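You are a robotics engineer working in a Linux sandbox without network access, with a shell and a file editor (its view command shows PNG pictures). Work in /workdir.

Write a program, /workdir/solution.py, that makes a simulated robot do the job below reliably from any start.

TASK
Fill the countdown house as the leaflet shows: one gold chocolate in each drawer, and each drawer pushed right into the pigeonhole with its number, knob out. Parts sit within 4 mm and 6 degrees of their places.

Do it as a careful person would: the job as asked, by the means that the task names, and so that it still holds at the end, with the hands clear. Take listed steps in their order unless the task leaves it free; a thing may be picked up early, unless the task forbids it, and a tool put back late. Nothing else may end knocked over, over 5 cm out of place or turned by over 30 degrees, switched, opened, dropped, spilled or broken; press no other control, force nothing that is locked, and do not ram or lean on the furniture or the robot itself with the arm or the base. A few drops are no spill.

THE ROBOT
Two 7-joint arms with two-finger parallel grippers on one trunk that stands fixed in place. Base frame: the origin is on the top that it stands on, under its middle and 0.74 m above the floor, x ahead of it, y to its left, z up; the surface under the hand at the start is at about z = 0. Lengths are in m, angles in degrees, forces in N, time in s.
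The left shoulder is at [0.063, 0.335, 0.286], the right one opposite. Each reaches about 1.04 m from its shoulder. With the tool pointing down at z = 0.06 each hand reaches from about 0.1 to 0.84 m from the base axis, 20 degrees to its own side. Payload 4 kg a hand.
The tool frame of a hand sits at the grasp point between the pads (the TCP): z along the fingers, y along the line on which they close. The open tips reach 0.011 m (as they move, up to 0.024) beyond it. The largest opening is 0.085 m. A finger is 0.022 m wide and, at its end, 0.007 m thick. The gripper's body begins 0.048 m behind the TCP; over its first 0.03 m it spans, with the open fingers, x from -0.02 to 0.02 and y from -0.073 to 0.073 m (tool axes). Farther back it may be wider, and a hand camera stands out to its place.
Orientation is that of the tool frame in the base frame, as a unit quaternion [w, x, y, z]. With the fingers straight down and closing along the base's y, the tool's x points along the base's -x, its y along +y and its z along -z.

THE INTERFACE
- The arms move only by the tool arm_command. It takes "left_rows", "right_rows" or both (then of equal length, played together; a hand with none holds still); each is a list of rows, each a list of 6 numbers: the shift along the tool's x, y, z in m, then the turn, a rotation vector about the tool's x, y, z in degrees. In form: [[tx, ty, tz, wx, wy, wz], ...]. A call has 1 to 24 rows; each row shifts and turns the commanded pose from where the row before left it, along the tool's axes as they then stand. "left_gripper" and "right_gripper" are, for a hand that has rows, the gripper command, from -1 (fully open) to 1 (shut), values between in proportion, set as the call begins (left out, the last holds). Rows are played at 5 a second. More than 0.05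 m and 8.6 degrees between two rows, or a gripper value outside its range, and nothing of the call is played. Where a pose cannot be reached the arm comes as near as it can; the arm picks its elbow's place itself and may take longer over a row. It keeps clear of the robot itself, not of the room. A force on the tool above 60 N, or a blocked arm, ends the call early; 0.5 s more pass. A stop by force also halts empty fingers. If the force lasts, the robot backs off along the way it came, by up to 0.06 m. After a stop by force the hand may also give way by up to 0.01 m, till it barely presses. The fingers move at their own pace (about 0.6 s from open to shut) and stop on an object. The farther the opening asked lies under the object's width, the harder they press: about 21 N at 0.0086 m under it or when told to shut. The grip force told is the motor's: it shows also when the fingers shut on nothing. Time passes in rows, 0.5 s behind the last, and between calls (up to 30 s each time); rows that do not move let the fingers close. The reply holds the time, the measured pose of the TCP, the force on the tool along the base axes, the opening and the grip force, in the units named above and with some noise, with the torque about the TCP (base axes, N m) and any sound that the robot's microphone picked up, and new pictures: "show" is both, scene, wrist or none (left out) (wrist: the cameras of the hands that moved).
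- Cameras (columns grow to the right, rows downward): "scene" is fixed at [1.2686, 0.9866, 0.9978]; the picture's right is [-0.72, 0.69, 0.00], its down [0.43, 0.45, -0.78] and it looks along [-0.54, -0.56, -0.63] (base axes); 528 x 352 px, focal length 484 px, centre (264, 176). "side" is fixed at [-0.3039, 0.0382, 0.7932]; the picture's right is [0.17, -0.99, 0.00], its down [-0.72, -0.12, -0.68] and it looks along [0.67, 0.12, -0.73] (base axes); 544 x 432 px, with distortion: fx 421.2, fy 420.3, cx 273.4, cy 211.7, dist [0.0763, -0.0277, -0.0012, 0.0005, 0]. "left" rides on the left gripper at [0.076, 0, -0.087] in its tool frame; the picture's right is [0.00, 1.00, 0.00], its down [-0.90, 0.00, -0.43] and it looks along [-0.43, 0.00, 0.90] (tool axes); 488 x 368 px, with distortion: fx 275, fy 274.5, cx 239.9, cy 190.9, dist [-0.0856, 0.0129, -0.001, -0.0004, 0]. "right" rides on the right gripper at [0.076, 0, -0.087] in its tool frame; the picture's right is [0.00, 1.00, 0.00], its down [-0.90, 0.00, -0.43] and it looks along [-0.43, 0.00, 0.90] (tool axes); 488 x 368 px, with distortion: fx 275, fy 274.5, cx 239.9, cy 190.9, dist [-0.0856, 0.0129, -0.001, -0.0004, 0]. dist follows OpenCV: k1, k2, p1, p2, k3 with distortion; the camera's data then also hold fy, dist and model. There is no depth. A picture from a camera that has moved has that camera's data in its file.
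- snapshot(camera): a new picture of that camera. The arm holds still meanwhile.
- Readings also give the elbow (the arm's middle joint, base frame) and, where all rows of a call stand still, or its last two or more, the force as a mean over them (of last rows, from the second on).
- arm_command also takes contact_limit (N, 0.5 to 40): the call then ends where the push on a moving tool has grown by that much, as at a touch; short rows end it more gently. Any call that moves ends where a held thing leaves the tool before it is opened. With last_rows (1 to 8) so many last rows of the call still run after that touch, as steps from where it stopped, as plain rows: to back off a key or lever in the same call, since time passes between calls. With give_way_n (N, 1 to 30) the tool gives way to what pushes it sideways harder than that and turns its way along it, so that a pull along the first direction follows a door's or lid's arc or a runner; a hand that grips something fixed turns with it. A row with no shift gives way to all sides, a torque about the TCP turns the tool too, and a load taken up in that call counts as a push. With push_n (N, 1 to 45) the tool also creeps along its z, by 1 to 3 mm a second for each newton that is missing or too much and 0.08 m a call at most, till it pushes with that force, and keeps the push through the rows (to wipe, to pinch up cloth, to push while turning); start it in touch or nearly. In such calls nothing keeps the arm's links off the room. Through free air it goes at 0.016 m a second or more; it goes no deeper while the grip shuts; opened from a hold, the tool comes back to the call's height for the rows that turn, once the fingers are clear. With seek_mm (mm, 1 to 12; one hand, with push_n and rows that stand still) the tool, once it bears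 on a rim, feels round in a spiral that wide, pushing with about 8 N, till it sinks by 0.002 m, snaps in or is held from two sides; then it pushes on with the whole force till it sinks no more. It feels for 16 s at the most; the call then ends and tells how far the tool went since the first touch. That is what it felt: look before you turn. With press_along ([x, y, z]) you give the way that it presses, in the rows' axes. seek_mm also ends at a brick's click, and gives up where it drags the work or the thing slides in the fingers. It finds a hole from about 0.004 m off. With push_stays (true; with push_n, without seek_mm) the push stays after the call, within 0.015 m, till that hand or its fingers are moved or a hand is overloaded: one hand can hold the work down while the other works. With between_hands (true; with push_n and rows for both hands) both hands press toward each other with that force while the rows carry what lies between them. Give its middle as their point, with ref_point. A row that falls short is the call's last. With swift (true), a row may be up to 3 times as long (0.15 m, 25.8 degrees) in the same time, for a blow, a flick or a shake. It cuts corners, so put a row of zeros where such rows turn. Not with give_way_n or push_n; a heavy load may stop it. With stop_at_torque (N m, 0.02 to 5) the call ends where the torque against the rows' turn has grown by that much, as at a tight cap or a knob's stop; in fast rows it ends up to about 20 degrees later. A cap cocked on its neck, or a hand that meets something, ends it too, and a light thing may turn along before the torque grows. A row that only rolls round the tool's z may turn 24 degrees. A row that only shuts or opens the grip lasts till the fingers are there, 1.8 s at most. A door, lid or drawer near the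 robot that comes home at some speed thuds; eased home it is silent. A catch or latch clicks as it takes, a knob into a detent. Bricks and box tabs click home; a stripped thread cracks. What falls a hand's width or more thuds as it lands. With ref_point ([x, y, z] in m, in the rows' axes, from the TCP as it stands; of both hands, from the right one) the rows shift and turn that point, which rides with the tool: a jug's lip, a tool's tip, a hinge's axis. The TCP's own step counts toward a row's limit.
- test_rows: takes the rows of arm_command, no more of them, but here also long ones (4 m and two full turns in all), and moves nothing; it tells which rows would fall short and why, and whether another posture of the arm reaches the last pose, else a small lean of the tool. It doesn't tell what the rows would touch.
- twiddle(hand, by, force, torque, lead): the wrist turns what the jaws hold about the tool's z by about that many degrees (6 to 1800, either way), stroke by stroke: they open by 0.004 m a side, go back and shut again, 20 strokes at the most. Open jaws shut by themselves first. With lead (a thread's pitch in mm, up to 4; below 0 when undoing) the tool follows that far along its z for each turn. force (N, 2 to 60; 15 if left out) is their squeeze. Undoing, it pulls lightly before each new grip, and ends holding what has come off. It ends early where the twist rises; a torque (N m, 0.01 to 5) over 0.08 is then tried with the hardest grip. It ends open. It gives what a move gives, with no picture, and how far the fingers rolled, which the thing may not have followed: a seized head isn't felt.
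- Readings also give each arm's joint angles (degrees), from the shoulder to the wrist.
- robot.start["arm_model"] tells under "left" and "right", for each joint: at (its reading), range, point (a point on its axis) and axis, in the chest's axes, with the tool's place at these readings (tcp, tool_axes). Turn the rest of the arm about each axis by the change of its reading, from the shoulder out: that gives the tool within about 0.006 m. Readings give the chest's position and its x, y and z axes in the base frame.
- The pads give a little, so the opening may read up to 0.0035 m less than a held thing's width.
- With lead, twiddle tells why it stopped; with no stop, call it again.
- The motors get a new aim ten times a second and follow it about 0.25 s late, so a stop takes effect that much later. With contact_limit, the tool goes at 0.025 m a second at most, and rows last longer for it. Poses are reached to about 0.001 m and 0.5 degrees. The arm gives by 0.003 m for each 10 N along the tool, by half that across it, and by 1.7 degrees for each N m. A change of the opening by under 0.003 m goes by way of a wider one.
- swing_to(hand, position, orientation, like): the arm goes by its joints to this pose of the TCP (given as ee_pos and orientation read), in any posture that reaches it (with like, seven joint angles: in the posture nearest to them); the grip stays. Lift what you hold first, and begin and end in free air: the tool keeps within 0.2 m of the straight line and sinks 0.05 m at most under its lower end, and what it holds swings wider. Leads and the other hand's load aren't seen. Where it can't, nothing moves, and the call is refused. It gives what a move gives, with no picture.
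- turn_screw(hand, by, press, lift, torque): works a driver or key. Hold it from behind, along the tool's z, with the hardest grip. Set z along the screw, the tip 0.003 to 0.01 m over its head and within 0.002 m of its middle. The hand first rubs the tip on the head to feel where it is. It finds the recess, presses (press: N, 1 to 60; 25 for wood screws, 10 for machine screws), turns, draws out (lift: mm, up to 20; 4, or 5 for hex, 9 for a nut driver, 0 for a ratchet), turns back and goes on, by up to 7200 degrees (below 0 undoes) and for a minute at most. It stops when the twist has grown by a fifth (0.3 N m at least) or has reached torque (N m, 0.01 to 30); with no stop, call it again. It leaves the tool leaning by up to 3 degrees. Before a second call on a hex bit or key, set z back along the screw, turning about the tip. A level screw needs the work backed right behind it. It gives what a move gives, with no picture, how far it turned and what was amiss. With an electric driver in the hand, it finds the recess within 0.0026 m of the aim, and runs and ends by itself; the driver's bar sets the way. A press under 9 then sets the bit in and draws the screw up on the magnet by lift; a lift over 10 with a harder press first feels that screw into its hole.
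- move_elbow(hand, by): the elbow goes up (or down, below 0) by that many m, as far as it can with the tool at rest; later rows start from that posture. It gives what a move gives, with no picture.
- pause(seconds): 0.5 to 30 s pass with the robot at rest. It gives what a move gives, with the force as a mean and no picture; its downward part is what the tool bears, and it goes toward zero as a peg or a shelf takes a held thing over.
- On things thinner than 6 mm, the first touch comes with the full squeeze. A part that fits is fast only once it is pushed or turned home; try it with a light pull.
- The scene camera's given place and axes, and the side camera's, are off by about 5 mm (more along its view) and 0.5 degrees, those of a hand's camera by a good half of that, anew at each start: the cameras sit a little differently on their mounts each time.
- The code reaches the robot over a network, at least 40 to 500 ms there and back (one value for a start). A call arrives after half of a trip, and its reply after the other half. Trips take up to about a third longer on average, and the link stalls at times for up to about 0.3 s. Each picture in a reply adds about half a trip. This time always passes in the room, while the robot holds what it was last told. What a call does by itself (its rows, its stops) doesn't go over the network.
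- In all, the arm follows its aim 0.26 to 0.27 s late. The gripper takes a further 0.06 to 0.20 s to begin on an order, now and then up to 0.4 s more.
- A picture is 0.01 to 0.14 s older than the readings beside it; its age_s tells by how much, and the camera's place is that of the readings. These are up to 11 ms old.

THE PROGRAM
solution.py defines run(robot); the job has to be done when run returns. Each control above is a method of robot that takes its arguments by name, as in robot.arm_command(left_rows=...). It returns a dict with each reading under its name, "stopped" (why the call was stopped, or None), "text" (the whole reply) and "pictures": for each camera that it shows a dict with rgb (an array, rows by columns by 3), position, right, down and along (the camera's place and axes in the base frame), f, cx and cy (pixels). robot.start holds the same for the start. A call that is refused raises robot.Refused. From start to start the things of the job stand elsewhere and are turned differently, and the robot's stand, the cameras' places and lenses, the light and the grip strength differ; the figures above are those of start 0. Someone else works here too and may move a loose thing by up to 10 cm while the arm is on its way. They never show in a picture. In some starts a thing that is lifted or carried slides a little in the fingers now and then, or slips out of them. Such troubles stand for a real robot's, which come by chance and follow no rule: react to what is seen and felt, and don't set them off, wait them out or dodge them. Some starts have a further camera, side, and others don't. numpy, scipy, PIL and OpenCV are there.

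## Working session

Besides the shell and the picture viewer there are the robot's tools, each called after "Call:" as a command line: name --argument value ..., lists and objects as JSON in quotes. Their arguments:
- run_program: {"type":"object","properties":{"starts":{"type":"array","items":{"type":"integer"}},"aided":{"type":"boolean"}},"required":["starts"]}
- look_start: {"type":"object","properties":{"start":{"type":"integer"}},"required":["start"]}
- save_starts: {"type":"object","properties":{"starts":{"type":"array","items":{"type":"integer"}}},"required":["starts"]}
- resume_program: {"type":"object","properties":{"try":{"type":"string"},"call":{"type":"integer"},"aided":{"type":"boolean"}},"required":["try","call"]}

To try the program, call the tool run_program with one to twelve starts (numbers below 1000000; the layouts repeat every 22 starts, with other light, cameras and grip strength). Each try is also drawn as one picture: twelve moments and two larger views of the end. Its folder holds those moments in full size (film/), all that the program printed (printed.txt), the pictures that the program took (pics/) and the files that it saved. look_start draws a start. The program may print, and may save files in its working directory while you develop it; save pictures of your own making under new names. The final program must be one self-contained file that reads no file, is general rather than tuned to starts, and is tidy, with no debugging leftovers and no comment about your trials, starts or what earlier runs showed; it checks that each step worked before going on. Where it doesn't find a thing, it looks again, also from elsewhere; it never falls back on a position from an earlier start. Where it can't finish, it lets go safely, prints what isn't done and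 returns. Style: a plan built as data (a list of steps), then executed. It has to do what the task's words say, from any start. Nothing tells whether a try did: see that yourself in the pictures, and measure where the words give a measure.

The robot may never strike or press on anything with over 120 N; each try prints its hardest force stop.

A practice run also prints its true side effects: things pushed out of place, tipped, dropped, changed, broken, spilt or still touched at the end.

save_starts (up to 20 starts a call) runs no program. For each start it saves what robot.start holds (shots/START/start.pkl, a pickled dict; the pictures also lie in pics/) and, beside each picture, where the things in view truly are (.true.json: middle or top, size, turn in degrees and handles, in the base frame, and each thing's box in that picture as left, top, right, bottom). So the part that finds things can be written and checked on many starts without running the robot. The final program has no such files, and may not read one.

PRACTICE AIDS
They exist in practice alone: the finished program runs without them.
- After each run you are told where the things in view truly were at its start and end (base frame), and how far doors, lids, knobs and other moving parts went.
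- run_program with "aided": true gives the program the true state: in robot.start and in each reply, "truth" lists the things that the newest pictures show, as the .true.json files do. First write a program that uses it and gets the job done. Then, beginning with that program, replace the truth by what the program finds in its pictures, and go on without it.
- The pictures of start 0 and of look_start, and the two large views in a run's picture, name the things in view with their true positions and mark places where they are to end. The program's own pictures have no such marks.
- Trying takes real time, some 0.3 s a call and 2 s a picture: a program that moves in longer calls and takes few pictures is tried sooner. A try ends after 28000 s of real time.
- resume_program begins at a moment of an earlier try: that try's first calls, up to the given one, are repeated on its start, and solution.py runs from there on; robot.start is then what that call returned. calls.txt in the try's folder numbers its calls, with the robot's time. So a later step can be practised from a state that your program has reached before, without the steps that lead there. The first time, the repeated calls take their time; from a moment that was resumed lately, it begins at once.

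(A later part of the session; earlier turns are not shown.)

```bash
cd /workdir; ls -la --time-style=full-iso runs | tail -22; cat dev/fin.py; cat src/p1_geometry.py src/p2_things.py
```

```text
drwxr-xr-x  2 agent agent  4096 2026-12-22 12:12:44.850918428 +0000 016_start6
drwxr-xr-x  2 agent agent  4096 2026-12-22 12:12:44.854918428 +0000 017_start1
drwxr-xr-x  2 agent agent  4096 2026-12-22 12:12:44.854918428 +0000 017_start6
drwxr-xr-x  2 agent agent  4096 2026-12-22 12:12:44.846918428 +0000 018_start10
drwxr-xr-x  2 agent agent  4096 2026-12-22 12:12:44.838918428 +0000 018_start11
drwxr-xr-x  2 agent agent  4096 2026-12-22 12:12:44.846918428 +0000 018_start22
drwxr-xr-x  2 agent agent  4096 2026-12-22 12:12:45.910918467 +0000 018_start38
drwxr-xr-x  2 agent agent  4096 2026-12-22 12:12:44.858918428 +0000 018_start5
drwxr-xr-x  2 agent agent  4096 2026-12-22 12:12:44.842918428 +0000 018_start8
drwxr-xr-x  3 agent agent  4096 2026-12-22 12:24:10.230943478 +0000 019_start22
drwxr-xr-x  4 agent agent  4096 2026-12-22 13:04:08.907031148 +0000 021_start19
drwxr-xr-x  4 agent agent  4096 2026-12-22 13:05:03.563033145 +0000 021_start27
drwxr-xr-x  4 agent agent  4096 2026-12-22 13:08:01.187039637 +0000 021_start32
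drwxr-xr-x  4 agent agent  4096 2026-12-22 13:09:01.335041836 +0000 021_start35
drwxr-xr-x  4 agent agent  4096 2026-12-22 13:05:59.999035208 +0000 021_start44
drwxr-xr-x  4 agent agent  4096 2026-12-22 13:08:20.051040327 +0000 021_start60
drwxr-xr-x  4 agent agent  4096 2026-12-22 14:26:23.151211490 +0000 022_start12
drwxr-xr-x  4 agent agent  4096 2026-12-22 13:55:23.823143534 +0000 022_start14
drwxr-xr-x  4 agent agent  4096 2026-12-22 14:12:02.387180030 +0000 022_start15
drwxr-xr-x  4 agent agent  4096 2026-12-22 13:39:11.187107984 +0000 022_start17
drwxr-xr-x  4 agent agent  4096 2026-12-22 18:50:21.951790386 +0000 022_start18
drwxr-xr-x  4 agent agent 12288 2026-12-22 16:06:51.471431821 +0000 022_start20
"""usage: fin.py run...  : steps, setbacks and the time of each try"""
import sys,re,glob
for pat in sys.argv[1:]:
    for d in sorted(glob.glob(f'/workdir/runs/{pat}*')):
        ls=open(d+'/log.txt').read().split('\n'); t=0; out=[]; v=0
        for i,l in enumerate(ls):
            m=re.match(r'\s+([\d.]+)s cpu',l)
            if m: t=float(m.group(1))
            m=re.match(r'\s+view (\d+)',l)
            if m: v=int(m.group(1))
            if l.startswith('STEP'):
                c=[c for c in 'red orange yellow green teal blue purple pink'.split() if ' '+c+' ' in l]
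                k=[k for w,k in (('upright chocolate','CHOC'),('have it upright','FIND'),('at hand','b'),('put a','F'),('middle','C'),('slide','S'),('push','P'),('calibrate','SURVEY')) if w in l][0]
                c=c[0] if c else ''
                if not out or c!=last: out.append(f'\n  {c}@{t:.0f}s/v{v}:')
                last=c; out.append(k)
            if l.startswith('SETBACK'): out.append(f'[L{i+1} v{v} {l[8:70]}]')
        print(d[14:],' '.join(out))
"""Fill the countdown house: a chocolate into each drawer, each drawer into its pigeonhole.

Lengths are in metres and angles in degrees. Poses are 4 x 4 matrices in the base frame.
The house and the drawers have x to the right, y away from their front and z up.
"""
import itertools
from collections import Counter
from contextlib import contextmanager, suppress
from dataclasses import dataclass, replace
from typing import Callable

import cv2
import numpy as np
from scipy.spatial.transform import Rotation

MM = 0.001
UP = np.array([0.0, 0.0, 1.0])
HANDS = ("left", "right")


# ---------------------------------------------------------------- geometry

def turn(x=0.0, y=0.0, z=0.0):
    """The pose that turns by a rotation vector."""
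    pose = np.eye(4)
    pose[:3, :3] = cv2.Rodrigues(np.radians([x, y, z], dtype=float))[0]
    return pose


def shift(x=0.0, y=0.0, z=0.0):
    pose = np.eye(4)
    pose[:3, 3] = x, y, z
    return pose


def nudge(six):
    """The pose of a shift in millimetres and a turn in degrees."""
    return shift(*np.asarray(six[:3]) * MM) @ turn(*six[3:])


def six_of(pose):
    return np.r_[pose[:3, 3] / MM, turn_between(np.eye(4), pose)]


def on_table(x, y, yaw):
    return shift(x, y) @ turn(z=yaw)


def inverse(pose):
    out = np.eye(4)
    out[:3, :3] = pose[:3, :3].T
    out[:3, 3] = -pose[:3, :3].T @ pose[:3, 3]
    return out


def apply(pose, points):
    return np.asarray(points) @ pose[:3, :3].T + pose[:3, 3]


def yaw_of(pose):
    return np.degrees(np.arctan2(pose[1, 0], pose[0, 0]))


def levelled(pose, point=(0, 0, 0)):
    """The pose set upright on the table, with this point of it kept over the same place."""
    return on_table(*apply(pose, point)[:2], yaw_of(pose)) @ shift(-point[0], -point[1])


def tilt_of(direction):
    """The angle between a direction and the vertical."""
    return np.degrees(np.arccos(np.clip(direction[2], -1, 1)))


def turn_between(a, b):
    """The rotation vector from pose a to pose b, in a's axes."""
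    return Rotation.from_matrix(a[:3, :3].T @ b[:3, :3]).as_rotvec(degrees=True)


def apart(a, b):
    """Distance and angle between two poses."""
    return np.linalg.norm(a[:3, 3] - b[:3, 3]), np.linalg.norm(turn_between(a, b))


def blend(a, b, part):
    out = a @ turn(*turn_between(a, b) * part)
    out[:3, 3] = a[:3, 3] + (b[:3, 3] - a[:3, 3]) * part
    return out


def wrap(angle):
    return (angle + 180.0) % 360.0 - 180.0


def unit(vectors):
    return vectors / (np.linalg.norm(vectors, axis=-1, keepdims=True) + 1e-12)


def raised(pose, height):
    return shift(z=height) @ pose


def spun(pose, middle, angle, axis=UP):
    """The pose turned about a line through its point `middle`."""
    pivot = apply(pose, middle)
    return shift(*pivot) @ turn(*axis * angle) @ shift(*-pivot) @ pose


def between(poses, stride=0.04, angle=8.0):
    """Poses in small steps along straight lines through these, without the first."""
    steps = []
    for a, b in zip(poses, poses[1:]):
        count = int(np.ceil(max(*np.divide(apart(a, b), (stride, angle)), 1e-6)))
        steps += [blend(a, b, (k + 1) / count) for k in range(count)]
    return steps


class Blocks:
    """Boxes, each with its pose and its half sizes."""

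    def __init__(self, poses=np.zeros((0, 4, 4)), halves=np.zeros((0, 3))):
        self.poses, self.halves = poses, halves

    def __add__(self, other):
        return Blocks(np.vstack([self.poses, other.poses]), np.vstack([self.halves, other.halves]))

    def at(self, poses):
        """These boxes moved to a pose, or to each of several."""
        poses = np.reshape(poses, (-1, 1, 4, 4))
        return Blocks((poses @ self.poses).reshape(-1, 4, 4), np.tile(self.halves, (len(poses), 1)))

    def grown(self, margin):
        return Blocks(self.poses, self.halves + margin)

    def corners(self):
        local = self.halves[:, None] * list(itertools.product((-1, 1), repeat=3))
        return local @ self.poses[:, :3, :3].transpose(0, 2, 1) + self.poses[:, None, :3, 3]

    def local(self, points):
        return (np.reshape(points, (1, -1, 3)) - self.poses[:, None, :3, 3]) @ self.poses[:, :3, :3]

    def contain(self, points):
        return (np.abs(self.local(points)) <= self.halves[:, None]).all(axis=2).any(axis=0)

    def hide(self, points, eye):
        """Which of the points lie behind or in a box, seen from `eye`."""
        start, half = self.local(eye), self.halves[:, None] - 0.1 * MM
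        way = self.local(points) - start
        way[np.abs(way) < 1e-9] = 1e-9
        one, two = (-half - start) / way, (half - start) / way
        enter, leave = np.minimum(one, two).max(axis=2), np.maximum(one, two).min(axis=2)
        return ((enter < leave) & (enter < 1) & (leave > 0)).any(axis=0)

    def gap(self, other, far=0.03):
        """The least gap between these boxes and the others, up to `far`; below 0 they overlap."""
        over = np.abs(other.local(self.poses[:, :3, 3])) - other.halves[:, None]
        j, i = np.nonzero(over.max(axis=2) < np.linalg.norm(self.halves, axis=1) + far)
        a, b = self.poses[i, :3, :3], other.poses[j, :3, :3]
        faces = [turned.transpose(0, 2, 1) for turned in (a, b)]
        crossed = np.cross(faces[0][:, :, None], faces[1][:, None]).reshape(-1, 9, 3)
        axes = unit(np.concatenate(faces + [crossed + 1e-6], axis=1))
        offset = (other.poses[j] - self.poses[i])[:, :3, 3:]
        gaps = (np.abs(axes @ offset) - np.abs(axes @ a) @ self.halves[i, :, None]
                - np.abs(axes @ b) @ other.halves[j, :, None])
        return gaps.max(axis=1).min(initial=far)


def boxes(*ranges, frame=np.eye(4)):
    """Blocks from their x, y and z ranges in millimetres, in the axes of `frame`."""
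    ranges = np.array(ranges, float) * MM
    return Blocks(np.array([frame @ shift(*middle) for middle in ranges.mean(axis=2)]),
                  np.ptp(ranges, axis=2) / 2)


def post(radius, height):
    """An upright eight-sided block, with its sizes in millimetres."""
    ranges = (-radius, radius), (-0.414 * radius, 0.414 * radius), (0, height)
    return sum((boxes(ranges, frame=turn(z=angle)) for angle in range(0, 180, 45)), Blocks())


def rod(a, b, radius):
    """A square block round the line from a to b."""
    along = unit(np.subtract(b, a))
    across = unit(np.cross(along, (0.1, 0.9, 0.2)))
    pose = shift(*np.add(a, b) / 2)
    pose[:3, :3] = np.array([across, np.cross(along, across), along]).T
    return Blocks(pose[None], np.array([[radius, radius, np.linalg.norm(np.subtract(b, a)) / 2]]))


NOTHING = Blocks()


# ---------------------------------------------------------------- the things

# The leaflet's order, which is that of the numbers on drawers and pigeonholes.
COLOURS = ("red", "orange", "yellow", "green", "teal", "blue", "purple", "pink")

# Ranges of: hue from, hue to, least and most saturation, least brightness.
PAINT = {
    "red": [(-6, 15, 0.36, 1, 0.10)], "orange": [(17, 38, 0.45, 1, 0.15)],
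    "yellow": [(40, 66, 0.38, 1, 0.15)], "green": [(102, 138, 0.29, 1, 0.06)],
    "teal": [(155, 198, 0.27, 1, 0.06)], "blue": [(205, 240, 0.25, 1, 0.07)],
    "purple": [(250, 300, 0.20, 1, 0.06)],
    "pink": [(-36, -3, 0.15, 0.62, 0.22), (-40, -17, 0.3, 1, 0.10)],
    "gold": [(24, 54, 0.45, 1, 0.12)], "wood": [(24, 54, 0.22, 0.66, 0.18)],
    "navy": [(180, 250, 0.10, 1, 0.04)], "white": [(-180, 180, 0, 0.22, 0.50)],
    "table": [(66, 160, 0.10, 0.29, 0.20)],
}
TABLE_TINT = np.array([0.885, 1, 0.83], np.float32)     # the colours are balanced on the table


def chain(*corners):
    return list(zip(corners, corners[1:]))


def mirrored(edges):
    return list(edges) + [tuple((-x, y, z) for x, y, z in edge) for edge in edges]


def grid(xs, ys, zs, frame=np.eye(4)):
    return apply(frame, np.array(list(itertools.product(xs, ys, zs)), float) * MM)


class Shape:
    """A thing's blocks, points along its edges, and points of known paint on its surface."""

    def __init__(self, blocks, middle, edges, spacing, painted):
        self.blocks, self.painted, self.middle = blocks, painted, np.array(middle) * MM
        points, ways = [], []
        for a, b in np.array(edges, float) * MM:
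            count = max(1, int(np.linalg.norm(b - a) / (spacing * MM)))
            points += [a + (b - a) * (k + 1) / (count + 1) for k in range(count)]
            ways += [unit(b - a)] * count
        self.points, self.ways = np.array(points), np.array(ways)

    def edges(self, eye):
        """The edge points that show from `eye`, and the directions of their edges."""
        seen = ~self.blocks.hide(self.points, eye)
        return self.points[seen], self.ways[seen]

    def paints(self, eye):
        return [(paint, points[~self.blocks.hide(points, eye)]) for paint, points in self.painted]

    def lowest(self, pose):
        return self.blocks.at(pose).corners()[..., 2].min()

    def resting(self, pose, floor=0.0):
        """The pose moved up or down till the thing touches the floor."""
        return raised(pose, floor - self.lowest(pose))


class Chocolate(Shape):
    """A cylinder with a dome: its edges are its outline and the rim of its base."""

    PROFILE = np.array([(11.7, 0), (11.9, 11), (11.4, 12.6), (10.5, 14), (9.3, 15.5), (7.8, 17),
                        (6.1, 18.3), (4.3, 19.5), (1.8, 20.7)]) * MM        # radii and heights
    CIRCLE = np.array([turn(z=angle)[:3, 0] for angle in range(0, 360, 10)])

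    def __init__(self):
        self.middle = np.array([0, 0, 10]) * MM
        self.painted = [("gold", self.CIRCLE[::3] * 8.5 * MM + self.middle)]
        self.blocks = post(11.1, 14) + boxes(((-7, 7), (-7, 7), (14, 21)))

    def edges(self, eye):
        ray = unit(self.middle - eye)
        across = unit(np.cross(ray, (1.0, 0.01, 0.0)))
        outward = self.CIRCLE[:, :1] * across + self.CIRCLE[:, 1:2] * np.cross(ray, across)
        rings = unit(outward * (1, 1, 0))[:, None] * self.PROFILE[:, :1] + UP * self.PROFILE[:, 1:]
        outermost = (rings * outward[:, None]).sum(axis=2).argmax(axis=1)
        rim = self.CIRCLE[(self.CIRCLE @ ray < -0.2) & (ray[2] > 0.2)]
        return (np.vstack([rings[np.arange(len(rings)), outermost], rim * self.PROFILE[0, 0]]),
                np.vstack([np.cross(ray, outward), np.cross(UP, rim)]))

    def paints(self, eye):
        return self.painted

    def lowest(self, pose):
        radii, heights = self.PROFILE.T
        return pose[2, 3] + (heights * pose[2, 2] - radii * np.hypot(*pose[2, :2])).min()

    def width_at(self, height):
        return 2 * np.interp(height, self.PROFILE[:, 1], self.PROFILE[:, 0])

    def height_at(self, width):
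        return np.interp(width / 2, *self.PROFILE[:0:-1].T)


# A drawer's origin is the middle of its front's lower edge.
DRAWER_WIDTH, DRAWER_LENGTH, KNOB_WIDTH = 50 * MM, 57 * MM, 14 * MM
INSIDE = np.array([22.2, 25.6]) * MM        # from its middle to its walls
CHOCOLATE_PLACE = shift(0, 28.5 * MM, 3.5 * MM)


def drawer_shape(colour):
    out, inner, top, rim = 24.8, 22.2, 40.3, 36.4
    blocks = boxes(((-out, out), (0, 2.8), (0, top)), ((-out, out), (54.1, 56.9), (0, rim)),
                   ((-out, -inner), (0, 56.9), (0, rim)), ((inner, out), (0, 56.9), (0, rim)),
                   ((-out, out), (0, 56.9), (0, 3.2)), ((-6.5, 6.5), (-18, 0), (8.5, 21.5)))
    edges = [((-out, y, z), (out, y, z)) for y, z in ((0, top), (0, 0), (56.9, rim), (56.9, 0))]
    edges += [((-inner, y, z), (inner, y, z)) for y, z in ((2.8, top), (54.1, rim), (54.1, 3.2))]
    edges += mirrored(chain((out, 5, rim), (out, 56.9, rim), (out, 56.9, 0), (out, 0, 0),
                            (out, 0, top)) + [((inner, 5, rim), (inner, 54.1, rim))])
    body = np.vstack([grid((-23.5, 23.5), (8, 22, 36, 50), (rim,)),
                      grid((-15, 0, 15), (1.5,), (top,)), grid((-15, 0, 15), (55.5,), (rim,)),
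                      grid((-out, -inner, inner, out), (9, 29, 48), (9, 28)),
                      grid((-17, 17), (0, 2.8, 54.1, 56.9), (9, 28)),
                      grid((-17, 17), (9, 29, 48), (0,))])
    knob = np.vstack([grid((-3, 3), (-10, -14), (8.5, 21.5)), grid((-3, 3), (-18,), (12, 18)),
                      grid((-6.5, 6.5), (-10, -14), (12, 18))])
    return Shape(blocks, (0, 28.5, 19), edges, 5, [(colour, body), ("wood", knob)])


# The house's origin is the middle of its plinth's underside.
HOUSE_FRONT, HOLE_PITCH, HOLE_FLOORS, HOLE_HEIGHT = -50.5, 58, (85, 35), 45


def pigeonhole(colour):
    """Where a drawer sits in the house when it is right in."""
    row, column = divmod(COLOURS.index(colour), 4)
    return shift((column - 1.5) * HOLE_PITCH * MM, HOUSE_FRONT * MM, HOLE_FLOORS[row] * MM)


def in_hole(hole, out, up=0.0):
    """A drawer that stands so many millimetres out of a pigeonhole and above its floor."""
    return hole @ shift(0, -out * MM, up * MM)


def protrusion(hole, drawer):
    return -(inverse(hole) @ drawer)[1, 3] / MM


def house_shape():
    front, back, ridge, slope, eaves = HOUSE_FRONT, 12.4, 216.7, 0.63, 131.2
    blocks = boxes(((-132.7, 132.7), (front - 0.5, 53.4), (0, 34.8)),
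                   ((-118.5, 118.5), (front - 0.7, back), (80, 84.7)),
                   ((-118.5, 118.5), (front, back), (129.3, 135)),
                   ((-118.5, 118.5), (back - 5, back), (35, 135)),
                   ((-80, 80), (front, back), (135, 160)), ((-40, 40), (front, back), (160, 186)))
    edges, roof = [], []
    for wall in np.arange(-2, 3) * HOLE_PITCH:
        blocks += boxes(((wall - 2.8, wall + 2.8), (front, back), (35, 130)))
        edges += [((wall + side, front, z + 2), (wall + side, front, z + HOLE_HEIGHT))
                  for side in (-2.85, 2.85) for z in HOLE_FLOORS]
    for middle in (np.arange(4) - 1.5) * HOLE_PITCH:
        edges += [((middle - 27, front - y, z), (middle + 27, front - y, z))
                  for y, z in ((0.8, 80), (0.8, 84.7), (0, 129.3), (0, 135))]
    for side in (-1, 1):
        frame = shift(z=ridge * MM) @ turn(y=side * np.degrees(np.arctan(slope)))
        blocks += boxes(((0, side * 155), (front - 3.3, back + 2), (-5, 0)), frame=frame)
        roof.append(grid(side * np.linspace(10, 145, 7), (front + 4, -19, back - 4), (0,), frame))
    low = ridge - eaves * slope
    edges += mirrored(chain((0, front - 3.3, ridge), (eaves, front - 3.3, low),
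                            (eaves, back + 2, low), (0, back + 2, ridge))
                      + [((0, front - 3.3, ridge - 6), (128, front - 3.3, ridge - 6 - 128 * slope))]
                      + chain((0, front - 0.5, 0), (132.7, front - 0.5, 0), (132.7, front - 0.5, 34.8),
                              (132.7, 53.4, 34.8), (0, 53.4, 34.8)))
    wood = np.vstack([grid(np.linspace(-120, 120, 7), (front - 0.5, 53.4), (10, 25)),
                      grid(np.linspace(-120, 120, 7), (30, 45), (35,)),
                      grid((-133, 133), (-35, 0, 35), (10, 25)),
                      grid((-119, 119), (-35, 0), (55, 100))])
    gable = np.vstack([grid((-75, 75), (front,), (141, 150)), grid((-45, 45), (front,), (160,)),
                       grid((-20, 20), (front,), (183,))])
    return Shape(blocks, (0, -18, 100), edges, 9,
                 [("red", np.vstack(roof)), ("wood", wood), ("navy", gable)])


def leaflet_shape():
    """A card that leans back on a foot; its origin is the middle of its lower edge."""
    lean = turn(x=-30)
    corners = grid((-210, 210), (0,), (0, 297), lean)[[0, 1, 3, 2, 0]] / MM
    margin = np.vstack([grid((-204, 204), (0,), np.linspace(15, 285, 10), lean),
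                        grid(np.linspace(-190, 190, 10), (0,), (4, 292), lean)])
    plan = grid(np.linspace(105, 185, 5), (0,), (25, 35), lean)
    blocks = (boxes(((-210, 210), (0, 25), (12, 297)), frame=lean)
              + boxes(((-210, 210), (20, 184), (0, 25)), ((-210, 210), (90, 184), (0, 140))))
    return Shape(blocks, (0, 75, 130), chain(*corners), 15, [("white", margin), ("red", plan)])


TRAY_FLOOR = 4 * MM
CHOCOLATE = Chocolate()
SHAPES = {colour: drawer_shape(colour) for colour in COLOURS}
DRAWER = SHAPES["red"]
SHAPES.update(house=house_shape(), leaflet=leaflet_shape(), chocolate=CHOCOLATE)
# How things can come to lie after a fall.
UPRIGHT = [np.eye(4)]
TIPPED_DRAWER = [DRAWER.resting(pose) for pose in (turn(y=90), turn(y=-90), turn(x=-90), turn(x=184),
                                                   turn(x=131))]
TIPPED_CHOCOLATE = [CHOCOLATE.resting(turn(x=angle)) for angle in (90, 126)]

# The hand, in its tool frame.
CAMERA = shift(0.076, 0, -0.0866) @ turn(y=-25.5) @ turn(z=90)
HAND_BODY = boxes(((-58, -30), (-24, 24), (-120, -79)), ((64, 100), (-17, 17), (-114, -80)),
                  ((30, 82), (-48, 48), (-170, -138)), ((-38, 38), (-38, 38), (-170, -92)))


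def fingertip(opening):
    """How far the fingertips reach beyond the tool point."""
    return np.sqrt(0.057 ** 2 - (opening / 2 - 0.005) ** 2) - 0.0326


def fingers(opening):
    tip, pad = fingertip(opening) / MM, opening / 2 / MM
    ranges = [((-11, 11), (pad, pad + 7), (tip - 37, tip)),
              ((-7.5, 7.5), (pad + 7, pad + 13), (tip - 37, tip - 6)),
              ((-14, 14), (pad, pad + 17), (tip - 50, tip - 37)),
              ((-15, 15), (pad / 2, pad + 31), (tip - 62, tip - 43)),
              ((-18, 18), (0, pad / 2 + 52), (-56, -44)),
              ((-20, 20), (0, pad / 4 + 63), (-92, -56))]
    return boxes(*[(x, np.multiply(side, y), z) for x, y, z in ranges for side in (-1, 1)])
```

```bash
cd /workdir; cat src/p3_vision.py
```

```text
# ---------------------------------------------------------------- pictures

def camera_pose(picture):
    pose = shift(*picture["position"])
    axes = np.array([picture["right"], picture["down"], picture["along"]], float).T
    pose[:3, :3] = Rotation.from_matrix(axes).as_matrix()
    return pose


class View:
    """A picture and its camera. `mount` corrects the camera's given place."""

    def __init__(self, picture, mount=np.eye(4), opening=None):
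        self.given = camera_pose(picture)
        self.pose = self.given @ mount
        self.doubt = 0.008 if opening is None else 0.0      # a fixed camera is placed roughly
        self.focal = np.array([picture["f"], picture.get("fy", picture["f"])], float)
        self.centre = np.array([picture["cx"], picture["cy"]], float)
        self.lens = np.array(picture.get("dist", np.zeros(5)), float)
        self.image = cv2.GaussianBlur(np.asarray(picture["rgb"], np.float32), (0, 0), 0.6)
        self.hsv = cv2.cvtColor(self.image / 255, cv2.COLOR_RGB2HSV)
        table = self.image[self.matching("table")]
        if len(table) > 5000:
            tint = np.median(table, axis=0)
            self.hsv = cv2.cvtColor(self.image * (TABLE_TINT * tint[1] / tint / 255), cv2.COLOR_RGB2HSV)
        self.cache = {}
        clear = np.zeros(self.image.shape[:2], np.uint8)
        clear[3:-3, 3:-3] = 1
        for corners in fingers(opening).corners() if opening is not None else ():
            pixels = self.pixels(apply(inverse(CAMERA @ mount), corners))
            outline = cv2.convexHull(pixels.round().astype(np.int32))
            cv2.fillConvexPoly(clear, outline, 0)
            cv2.polylines(clear, [outline], True, 0, 9)
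        self.clear = clear.astype(np.float32)

    @property
    def eye(self):
        return self.pose[:3, 3]

    def pixels(self, points):
        """Project points given in the camera's axes."""
        flat = np.clip(points[..., :2] / np.maximum(points[..., 2:], 1e-3), -1.4, 1.4)
        x, y = flat[..., 0], flat[..., 1]
        k1, k2, p1, p2, k3 = self.lens
        r2 = x * x + y * y
        gain = 1 + r2 * (k1 + r2 * (k2 + r2 * k3))
        bent = np.stack([x * gain + 2 * p1 * x * y + p2 * (r2 + 2 * x * x),
                         y * gain + p1 * (r2 + 2 * y * y) + 2 * p2 * x * y], axis=-1)
        return bent * self.focal + self.centre

    def project(self, points):
        return self.pixels(apply(inverse(self.pose), points))

    def at_height(self, pixels, height):
        """Where the rays through these pixels meet a level plane."""
        pixels = (np.reshape(pixels, (-1, 1, 2)) - self.centre) / self.focal
        flat = cv2.undistortPoints(pixels, np.eye(3), self.lens)[:, 0]
        rays = np.c_[flat, np.ones(len(flat))] @ self.pose[:3, :3].T
        return self.eye + rays * ((height - self.eye[2]) / np.minimum(rays[:, 2:], -1e-3))

    def scale(self, point):
        """Pixels per metre at a point."""
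        return self.focal[0] / max(apply(inverse(self.pose), point)[2], 0.02)

    @staticmethod
    def read(image, pixels):
        columns = np.clip(np.rint(pixels[..., 0]), 0, image.shape[1] - 1).astype(int)
        rows = np.clip(np.rint(pixels[..., 1]), 0, image.shape[0] - 1).astype(int)
        return image[rows, columns]

    def shows(self, points, hiders=NOTHING):
        """Which of the points lie in the picture, clear of the fingers and of these blocks."""
        return (self.read(self.clear, self.project(points)) > 0) & ~hiders.hide(points, self.eye)

    def matching(self, name):
        hue, saturation, value = np.moveaxis(self.hsv, -1, 0)
        return np.any([((hue - low) % 360 <= high - low) & (value >= light)
                       & (saturation >= least) & (saturation <= most)
                       for low, high, least, most, light in PAINT[name]], axis=0)

    def paint(self, name):
        if name not in self.cache:
            allowed = self.clear - self.paint("table") if name == "white" else self.clear
            self.cache[name] = allowed * self.matching(name)
        return self.cache[name]

    def patches(self, name, height):
        """Outline, middle and area of each patch of a paint, taken to lie at this height."""
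        mask = cv2.morphologyEx(self.paint(name), cv2.MORPH_CLOSE, np.ones((3, 3))).astype(np.uint8)
        for outline in cv2.findContours(mask, cv2.RETR_EXTERNAL, cv2.CHAIN_APPROX_SIMPLE)[0]:
            moments = cv2.moments(cv2.convexHull(outline))
            if moments["m00"] >= 12:
                pixel = np.array([moments["m10"], moments["m01"]]) / moments["m00"]
                middle = self.at_height(pixel, height)[0]
                if np.linalg.norm(middle[:2]) < 1.15:
                    yield outline, middle, cv2.contourArea(outline) / self.scale(middle) ** 2

    def blobs(self, name, height, least, most):
        """Middles of the patches of a paint with an area in this range, largest first."""
        found = [(area, middle) for _, middle, area in self.patches(name, height) if least <= area <= most]
        return [middle for _, middle in sorted(found, key=lambda blob: -blob[0])]

    def discs(self, name, height, least, most):
        """Middles of the round patches of a paint with a radius in this range, even where they touch."""
        mask, found = np.zeros(self.clear.shape, np.uint8), []
        for outline, _, area in self.patches(name, height):
            single = area < np.pi * most ** 2
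            cv2.drawContours(mask, [cv2.convexHull(outline) if single else outline], 0, 1, cv2.FILLED)
        depth = cv2.GaussianBlur(cv2.distanceTransform(mask, cv2.DIST_L2, 5), (0, 0), 0.7)
        peaks = np.argwhere((depth > 1.5) & (depth >= cv2.dilate(depth, np.ones((5, 5)))))
        for row, column in sorted(peaks, key=lambda peak: -depth[tuple(peak)]):
            middle = self.at_height((column, row), height)[0]
            if (least <= (depth[row, column] + 0.5) / self.scale(middle) <= most
                    and all(np.linalg.norm(middle - other) > 2 * least for other in found)):
                found.append(middle)
        return found

    def edge_maps(self, blur):
        """How strong an edge is at each pixel, for eight directions of its normal."""
        level = max(0, int(round(2 * np.log2(max(blur, 0.7) / 0.7))))
        if level not in self.cache:
            sigma = 0.7 * 2 ** (level / 2)
            smooth = cv2.GaussianBlur(np.sqrt(self.image + 10), (0, 0), sigma)
            gx, gy = (cv2.Sobel(smooth, cv2.CV_32F, *way) * np.float32((sigma + 0.5) / 8)
                      for way in ((1, 0), (0, 1)))
            xx, xy, yy = (np.einsum("ijk,ijk->ij", a, b) for a, b in ((gx, gx), (gx, gy), (gy, gy)))
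            across = [np.sqrt(np.abs(xx * np.cos(a) ** 2 + xy * np.sin(2 * a) + yy * np.sin(a) ** 2),
                              dtype=np.float32) for a in np.arange(8) * np.pi / 8]
            maps = np.maximum(np.array(across) - np.roll(across, 4, axis=0), 0)
            self.cache[level] = maps / (maps + 0.8) * self.clear
        return self.cache[level]

    def edge_strengths(self, pixels, normals, blur):
        maps = self.edge_maps(blur)
        way = np.rint(np.arctan2(normals[:, 1], normals[:, 0]) / np.pi * 8).astype(int) % 8
        pixels = np.clip(np.rint(pixels), 0, (maps.shape[2] - 1, maps.shape[1] - 1)).astype(int)
        return maps[way, pixels[..., 1], pixels[..., 0]]

    def normals(self, points, ways):
        pixels = self.project(points)
        along = unit(self.project(points + ways * MM) - pixels)
        return pixels, along[:, ::-1] * (1, -1)

    def nearest_edges(self, pixels, normals, reach):
        """The offset along each normal to a strong edge close by, and that edge's strength."""
        offsets = np.arange(-reach - 1, reach + 1.01, 0.25)
        profile = 0
        for aside in (-1.5, 0, 1.5):
            line = (pixels + normals[:, ::-1] * (aside, -aside))[:, None]
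            line = (line + normals[:, None] * offsets[:, None]).astype(np.float32)
            profile = profile + cv2.remap(self.image, line[..., 0], line[..., 1], cv2.INTER_CUBIC,
                                          borderMode=cv2.BORDER_REPLICATE) / 3
        slope = np.linalg.norm(profile[:, 4:] - profile[:, :-4], axis=-1)
        before, here, after, offsets = slope[:, :-2], slope[:, 1:-1], slope[:, 2:], offsets[3:-3]
        merit = ((here >= before) & (here > after)) * here * np.exp(-(offsets / reach) ** 2)
        best = np.arange(len(merit)), merit.argmax(axis=1)
        bend = np.minimum(before[best] - 2 * here[best] + after[best], -1e-6)
        found = offsets[best[1]] + 0.125 * np.clip((before[best] - after[best]) / bend, -1, 1)
        return found, here[best] * (merit[best] > 0)


# ---------------------------------------------------------------- fitting shapes to pictures

LEVEL = (20, 20, 0, 0, 0, 20)       # how freely a pose may change, in mm and degrees
SNUG = (1, 1, 1, 0.15, 0.15, 0.15)
FAINT = 4.0                         # the weakest edge that counts, in grey levels per pixel


class Sighting:
    """A shape's edge points at a pose, paired with the edges that a picture shows there."""

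    def __init__(self, view, shape, pose, reach, hiders=NOTHING):
        points, ways = shape.edges(apply(inverse(pose), view.eye))
        seen = view.shows(apply(pose, points), hiders)
        self.view, self.points, self.share = view, points[seen], seen.mean()
        self.pixels = self.normals = np.zeros((0, 2))
        self.offsets = self.weights = np.zeros(0)
        if seen.any():
            self.pixels, self.normals = view.normals(apply(pose, self.points),
                                                     ways[seen] @ pose[:3, :3].T)
            self.offsets, strength = view.nearest_edges(self.pixels, self.normals, reach)
            self.weights = (strength > FAINT) * np.minimum(strength / 20, 1)

    def misfit(self, pose, camera):
        pixels = self.view.pixels(apply(inverse(camera) @ pose, self.points))
        return (((pixels - self.pixels) * self.normals).sum(axis=1) - self.offsets) * self.weights

    def support(self):
        """The share of the edge points in sight that have an edge right at them."""
        return ((np.abs(self.offsets) < 1.0) & (self.weights > 0)).sum() / max(len(self.points), 8)


def solve(misfit, values, freedom):
    """Robust least squares; `freedom` tells how far from zero each value is likely to be."""
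    values, freedom = np.array(values, float), np.array(freedom, float)
    free = np.flatnonzero(freedom)
    errors = misfit(values)
    slopes = np.array([(misfit(values + step) - errors) / 0.01
                       for step in np.eye(len(values))[free] * 0.01]).T
    prior, change = 1 / freedom[free] ** 2, np.zeros(len(free))
    for width in (3.0, 1.5, 0.8, 0.5, 0.5):
        weighted = slopes.T / (1 + ((errors + slopes @ change) / width) ** 2)
        change = -np.linalg.solve(weighted @ slopes + np.diag(prior),
                                  weighted @ errors + prior * values[free])
    values[free] += change
    return values


def refine(view, shape, pose, hiders=NOTHING, freedom=LEVEL, pivot=None, guess=None):
    """Move a pose, in the axes of `pivot`, till the shape's edges lie on those of the picture."""
    pivot = shift(*pose[:3, 3]) if pivot is None else pivot

    def moved(six):
        return pivot @ nudge(six) @ inverse(pivot) @ pose

    six = np.zeros(6) if guess is None else six_of(inverse(pivot) @ guess @ inverse(pose) @ pivot)
    for reach in (3, 2, 1.5, 1.5):
        sighting = Sighting(view, shape, moved(six), reach, hiders)
        if len(sighting.points) < 8:
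            break
        six = solve(lambda values: sighting.misfit(moved(values), view.pose), six, freedom)
    return moved(six)


def paint_counts(view, shape, pose, moves, hiders=NOTHING):
    """For each paint of a shape and each move of it, how many points have it and how many show."""
    counts = []
    for name, points in shape.paints(apply(inverse(pose), view.eye)):
        points = apply(pose, points)
        pixels = view.project(points[~hiders.hide(points, view.eye)] + moves[:, None])
        counts.append([view.read(image, pixels).sum(axis=1) for image in (view.paint(name), view.clear)])
    return np.swapaxes(counts, 0, 1)


def paint_merit(hits, seen):
    shares = (hits + 1) / (seen + 2.5)
    return 0.7 * shares[0] + 0.3 * shares[1:].sum(axis=0)


def best_move(view, shape, pose, step, count, hiders=NOTHING, plane=np.eye(4), paint=1.4):
    """Slide a pose over a grid in the x and y of `plane`; the best score and the pose that has it."""
    moves = grid(*[np.arange(-count, count + 1) * step / MM] * 2, (0,)) @ plane[:3, :3].T
    points, ways = shape.edges(apply(inverse(pose), view.eye))
    thin = max(1, len(points) // 70)
    points, ways = apply(pose, points[::thin]), ways[::thin] @ pose[:3, :3].T
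    strengths = view.edge_strengths(view.project(points + moves[:, None]), view.normals(points, ways)[1],
                                    0.45 * step * view.scale(pose[:3, 3]))
    scores = (2 * strengths.mean(axis=1)
              + paint * paint_merit(*paint_counts(view, shape, pose, moves, hiders)))
    return scores.max(), shift(*moves[scores.argmax()]) @ pose


class Find:
    """A pose of a shape, and how well a picture bears it out."""

    def __init__(self, view, shape, pose, hiders=NOTHING):
        sighting = Sighting(view, shape, pose, 1.5, hiders)
        self.pose, self.share, self.support = pose, sighting.share, sighting.support()
        hits, seen = paint_counts(view, shape, pose, np.zeros((1, 3)), hiders)[..., 0]
        self.paint = hits.sum() / max(seen.sum(), 4)
        self.merit = self.support + paint_merit(hits, seen)

    def holds(self, support=0.65, share=0.6):
        return self.support >= support and self.share >= share and self.paint >= 0.55


def search(view, shape, poses, step, count, spin, hiders=NOTHING, keep=4):
    """The best find near any of these poses, which lie `spin` degrees apart."""
    rough = sorted((best_move(view, shape, pose, step, count, hiders) for pose in poses),
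                   key=lambda tried: -tried[0])
    kept = []
    for _, pose in rough:
        if len(kept) < keep and all(apart(pose, other)[1] > 2.5 * spin for other in kept):
            kept.append(pose)
    finds = []
    for pose in kept:
        for part in (0.4, 0.16):
            pose = max((best_move(view, shape, spun(pose, shape.middle, k * part * spin), part * step,
                                  2, hiders) for k in (-1, 0, 1)), key=lambda tried: tried[0])[1]
        finds.append(Find(view, shape, refine(view, shape, pose, hiders), hiders))
    return max(finds, key=lambda find: find.merit)


def all_round(place, middle, spin, rest=np.eye(4)):
    """Poses that put the point `middle` of a thing resting so over a place, at every yaw."""
    x, y, _ = apply(rest, middle)
    return [on_table(*place[:2], yaw) @ shift(-x, -y) @ rest for yaw in range(0, 360, spin)]


def best_of(finds, *limits):
    finds = [find for find in finds if find.holds(*limits)]
    return max(finds, key=lambda find: find.merit) if finds else None


# The height and area of a large thing's red patch, and the point of the thing below it.
LANDMARKS = {"house": (0.17, 0.0035, 0.05, (0, -0.018, 0)),
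             "leaflet": (0.03, 0.0008, 0.008, (0.145, 0.018, 0))}


def find_landmark(view, name, hiders=NOTHING):
    height, least, most, middle = LANDMARKS[name]
    finds = [search(view, SHAPES[name], all_round(place, middle, 6), 0.011, 6, 6, hiders)
             for place in view.blobs("red", height, least, most)[:4]]
    return best_of(finds, 0.5, 0.45)


def find_drawer(view, colour, rests, hiders):
    finds = [search(view, SHAPES[colour], all_round(place, DRAWER.middle, 10, rest), 0.004, 3, 10, hiders)
             for place in view.blobs(colour, 0.024, 0.0005, 0.008)[:3]
             if not hiders.hide(place, view.eye)[0] for rest in rests]
    return best_of(finds)


def find_again(view, name, pose, hiders=NOTHING, turns=(0,)):
    """The best find close to where a thing was last seen."""
    step, spin = (0.004, 8) if name in COLOURS else (0.008, 3)
    poses = [spun(pose, SHAPES[name].middle, angle + k * spin) for angle in turns for k in (-1, 0, 1)]
    return search(view, SHAPES[name], poses, step, 4, spin, hiders, len(turns))


def find_unplaced(view, shape, pose, hiders):
    """The best find close to a pose, for a camera whose place along its view is in doubt."""
    starts = [shift(*view.pose[:3, 2] * depth * MM) @ pose for depth in (0, -5, 5, -10, 10)]
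    return max((Find(view, shape, refine(view, shape, start, hiders, (20, 20, 20, 0, 0, 20)), hiders)
                for start in starts), key=lambda find: find.support)


def find_held(view, shape, pose, tool):
    """A thing in the fingers, which may have slid and turned a little between the pads."""
    pads = tool @ shift(z=0.015) @ turn(x=90)
    freedom, angles = (4, 4, 2, 3, 3, 6), range(-12, 13, 3)
    if shape is CHOCOLATE:
        freedom, angles = (2.5, 2.5, 1, 0, 0, 0), (0,)
    rough = sorted((best_move(view, shape, pads @ turn(z=angle) @ inverse(pads) @ pose, 0.0015, 4,
                              plane=pads, paint=0) for angle in angles), key=lambda tried: -tried[0])
    finds = [Find(view, shape, refine(view, shape, pose, NOTHING, freedom, pads, guess))
             for guess in [pose] + [guess for _, guess in rough[:4]]]
    return max(finds, key=lambda find: find.support - np.dot(apart(find.pose, pose), (8, 0.004)))


def find_chocolate(view, place, hiders):
    """The chocolate over a place: upright, unless a close picture fits it far better lying."""
    pose = best_move(view, CHOCOLATE, shift(*place), 0.0015, 4, hiders)[1]
    finds = [Find(view, CHOCOLATE, refine(view, CHOCOLATE, pose, hiders, (20, 20, 0, 0, 0, 0)), hiders)]
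    if finds[0].support < 0.88 and finds[0].share > 0.9 and view.scale(place) > 1100:
        finds += [search(view, CHOCOLATE, all_round(place, CHOCOLATE.middle, 20, raised(rest, place[2])),
                         0.0015, 3, 20, hiders, 3) for rest in TIPPED_CHOCOLATE]
    return max(finds, key=lambda find: find.support + 0.1 * (find is finds[0]))


class Contents:
    """What a picture shows in a drawer: a chocolate glints, and its outline tells its place."""

    def __init__(self, view, drawer, hiders=NOTHING):
        window = view.clear.copy()
        for height in (35, 41):
            mouth = view.project(grid((-20.5, 20.5), (4.5, 52.5), (height,), drawer))[[0, 1, 3, 2]]
            window *= cv2.fillConvexPoly(np.zeros_like(window), mouth.round().astype(np.int32), 1)

        def shown(points):
            return view.read(window, view.project(points)) * ~hiders.hide(points, view.eye).reshape(
                points.shape[:-1])

        middle = drawer @ CHOCOLATE_PLACE
        moves = grid(np.arange(-10, 10.1), np.arange(-13, 13.1), (0,)) @ drawer[:3, :3].T
        domes = apply(middle, UP * 0.018) + moves
        self.share = shown(domes).mean()
        shade = np.log(view.image[..., 1] + 25)
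        size = 2 * int(0.006 * view.scale(drawer[:3, 3])) + 1
        glints = cv2.morphologyEx(shade, cv2.MORPH_TOPHAT, np.ones((size, size))) * window
        self.glint = glints.max()
        spot = view.at_height(cv2.minMaxLoc(glints)[3], domes[0, 2])
        moves = moves[np.argsort(np.linalg.norm(domes - spot, axis=1))[:200]]
        points, ways = CHOCOLATE.edges(apply(inverse(middle), view.eye))
        points = apply(middle, points)
        normals = view.normals(points, ways @ drawer[:3, :3].T)[1]
        seen = shown(points + moves[:, None])
        strengths = view.edge_strengths(view.project(points + moves[:, None]), normals, 0.7)
        scores = (strengths * seen).sum(axis=1) / (seen.sum(axis=1) + 4)
        self.outline = scores.max()
        self.pose = inverse(drawer) @ shift(*moves[scores >= 0.95 * scores.max()].mean(axis=0)) @ middle
        slant = tilt_of(unit(view.eye - middle[:3, 3]))
        self.doubt = (1 + (slant / 15) ** 2) / view.scale(middle[:3, 3]) / max(self.share, 0.1) ** 2
        self.full = self.share > 0.6 and self.glint > 0.7 and self.outline > 0.26
        self.empty = self.share > 0.9 and self.glint < 0.5


def find_chocolates(view, hiders=NOTHING):
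    """Poses of the loose chocolates in sight, on the tray or on the table."""
    poses = []
    for place in view.discs("gold", 0.014, 0.008, 0.015):
        around = view.project(grid((-20, 0, 20), (-20, 0, 20), (0,)) + place * (1, 1, 0))
        white, table = (view.read(view.paint(name), around).sum() for name in ("white", "table"))
        if white + table >= 3 and not hiders.hide(place, view.eye)[0]:
            find = find_chocolate(view, np.r_[place[:2], TRAY_FLOOR * (white >= table)], hiders)
            if find.holds(0.6, 0.7):
                poses.append(find.pose)
    return poses


def find_protrusion(view, colour, house, hiders=NOTHING):
    """By how many millimetres a drawer stands out of its pigeonhole; None if it isn't seen there."""
    hole, hiders = house @ pigeonhole(colour), hiders + SHAPES["house"].blocks.at(house)
    finds = {out: Find(view, SHAPES[colour], in_hole(hole, out), hiders) for out in range(-1, 42)}
    out = max(finds, key=lambda out: finds[out].merit)
    return out if finds[out].holds(0.6, 0.1) else None


def calibrate(seen):
    """A hand camera's place on its mount, from (view, name, pose, hiders) of things on the table."""
    start = {name: levelled(pose) for _, name, pose, _ in seen}
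    views = list(dict.fromkeys(view for view, *_ in seen))
    freedom = (4, 4, 8, 0.4, 0.4, 0.4) + (1, 1, 1, 0.1, 0.1, 0.1) * len(views) + LEVEL * len(start)
    values = np.zeros(len(freedom))

    def placed(values):
        mount, *moves = map(nudge, values.reshape(-1, 6))
        return ({view: view.given @ mount @ move for view, move in zip(views, moves)},
                {name: start[name] @ move for name, move in zip(start, moves[len(views):])})

    def misfit(values):
        cameras, poses = placed(values)
        return np.concatenate([sighting.misfit(poses[name], cameras[sighting.view])
                               for name, sighting in sightings])

    for _ in range(3):
        sightings = [(name, Sighting(view, SHAPES[name], pose, 1.5, hiders))
                     for view, name, pose, hiders in seen]
        values = solve(misfit, solve(misfit, values, freedom), freedom)
        cameras, poses = placed(values)
        for view in views:
            view.pose = cameras[view]
        seen = [(view, name, poses[name], hiders) for view, name, _, hiders in seen]
    return nudge(values[:6])
```

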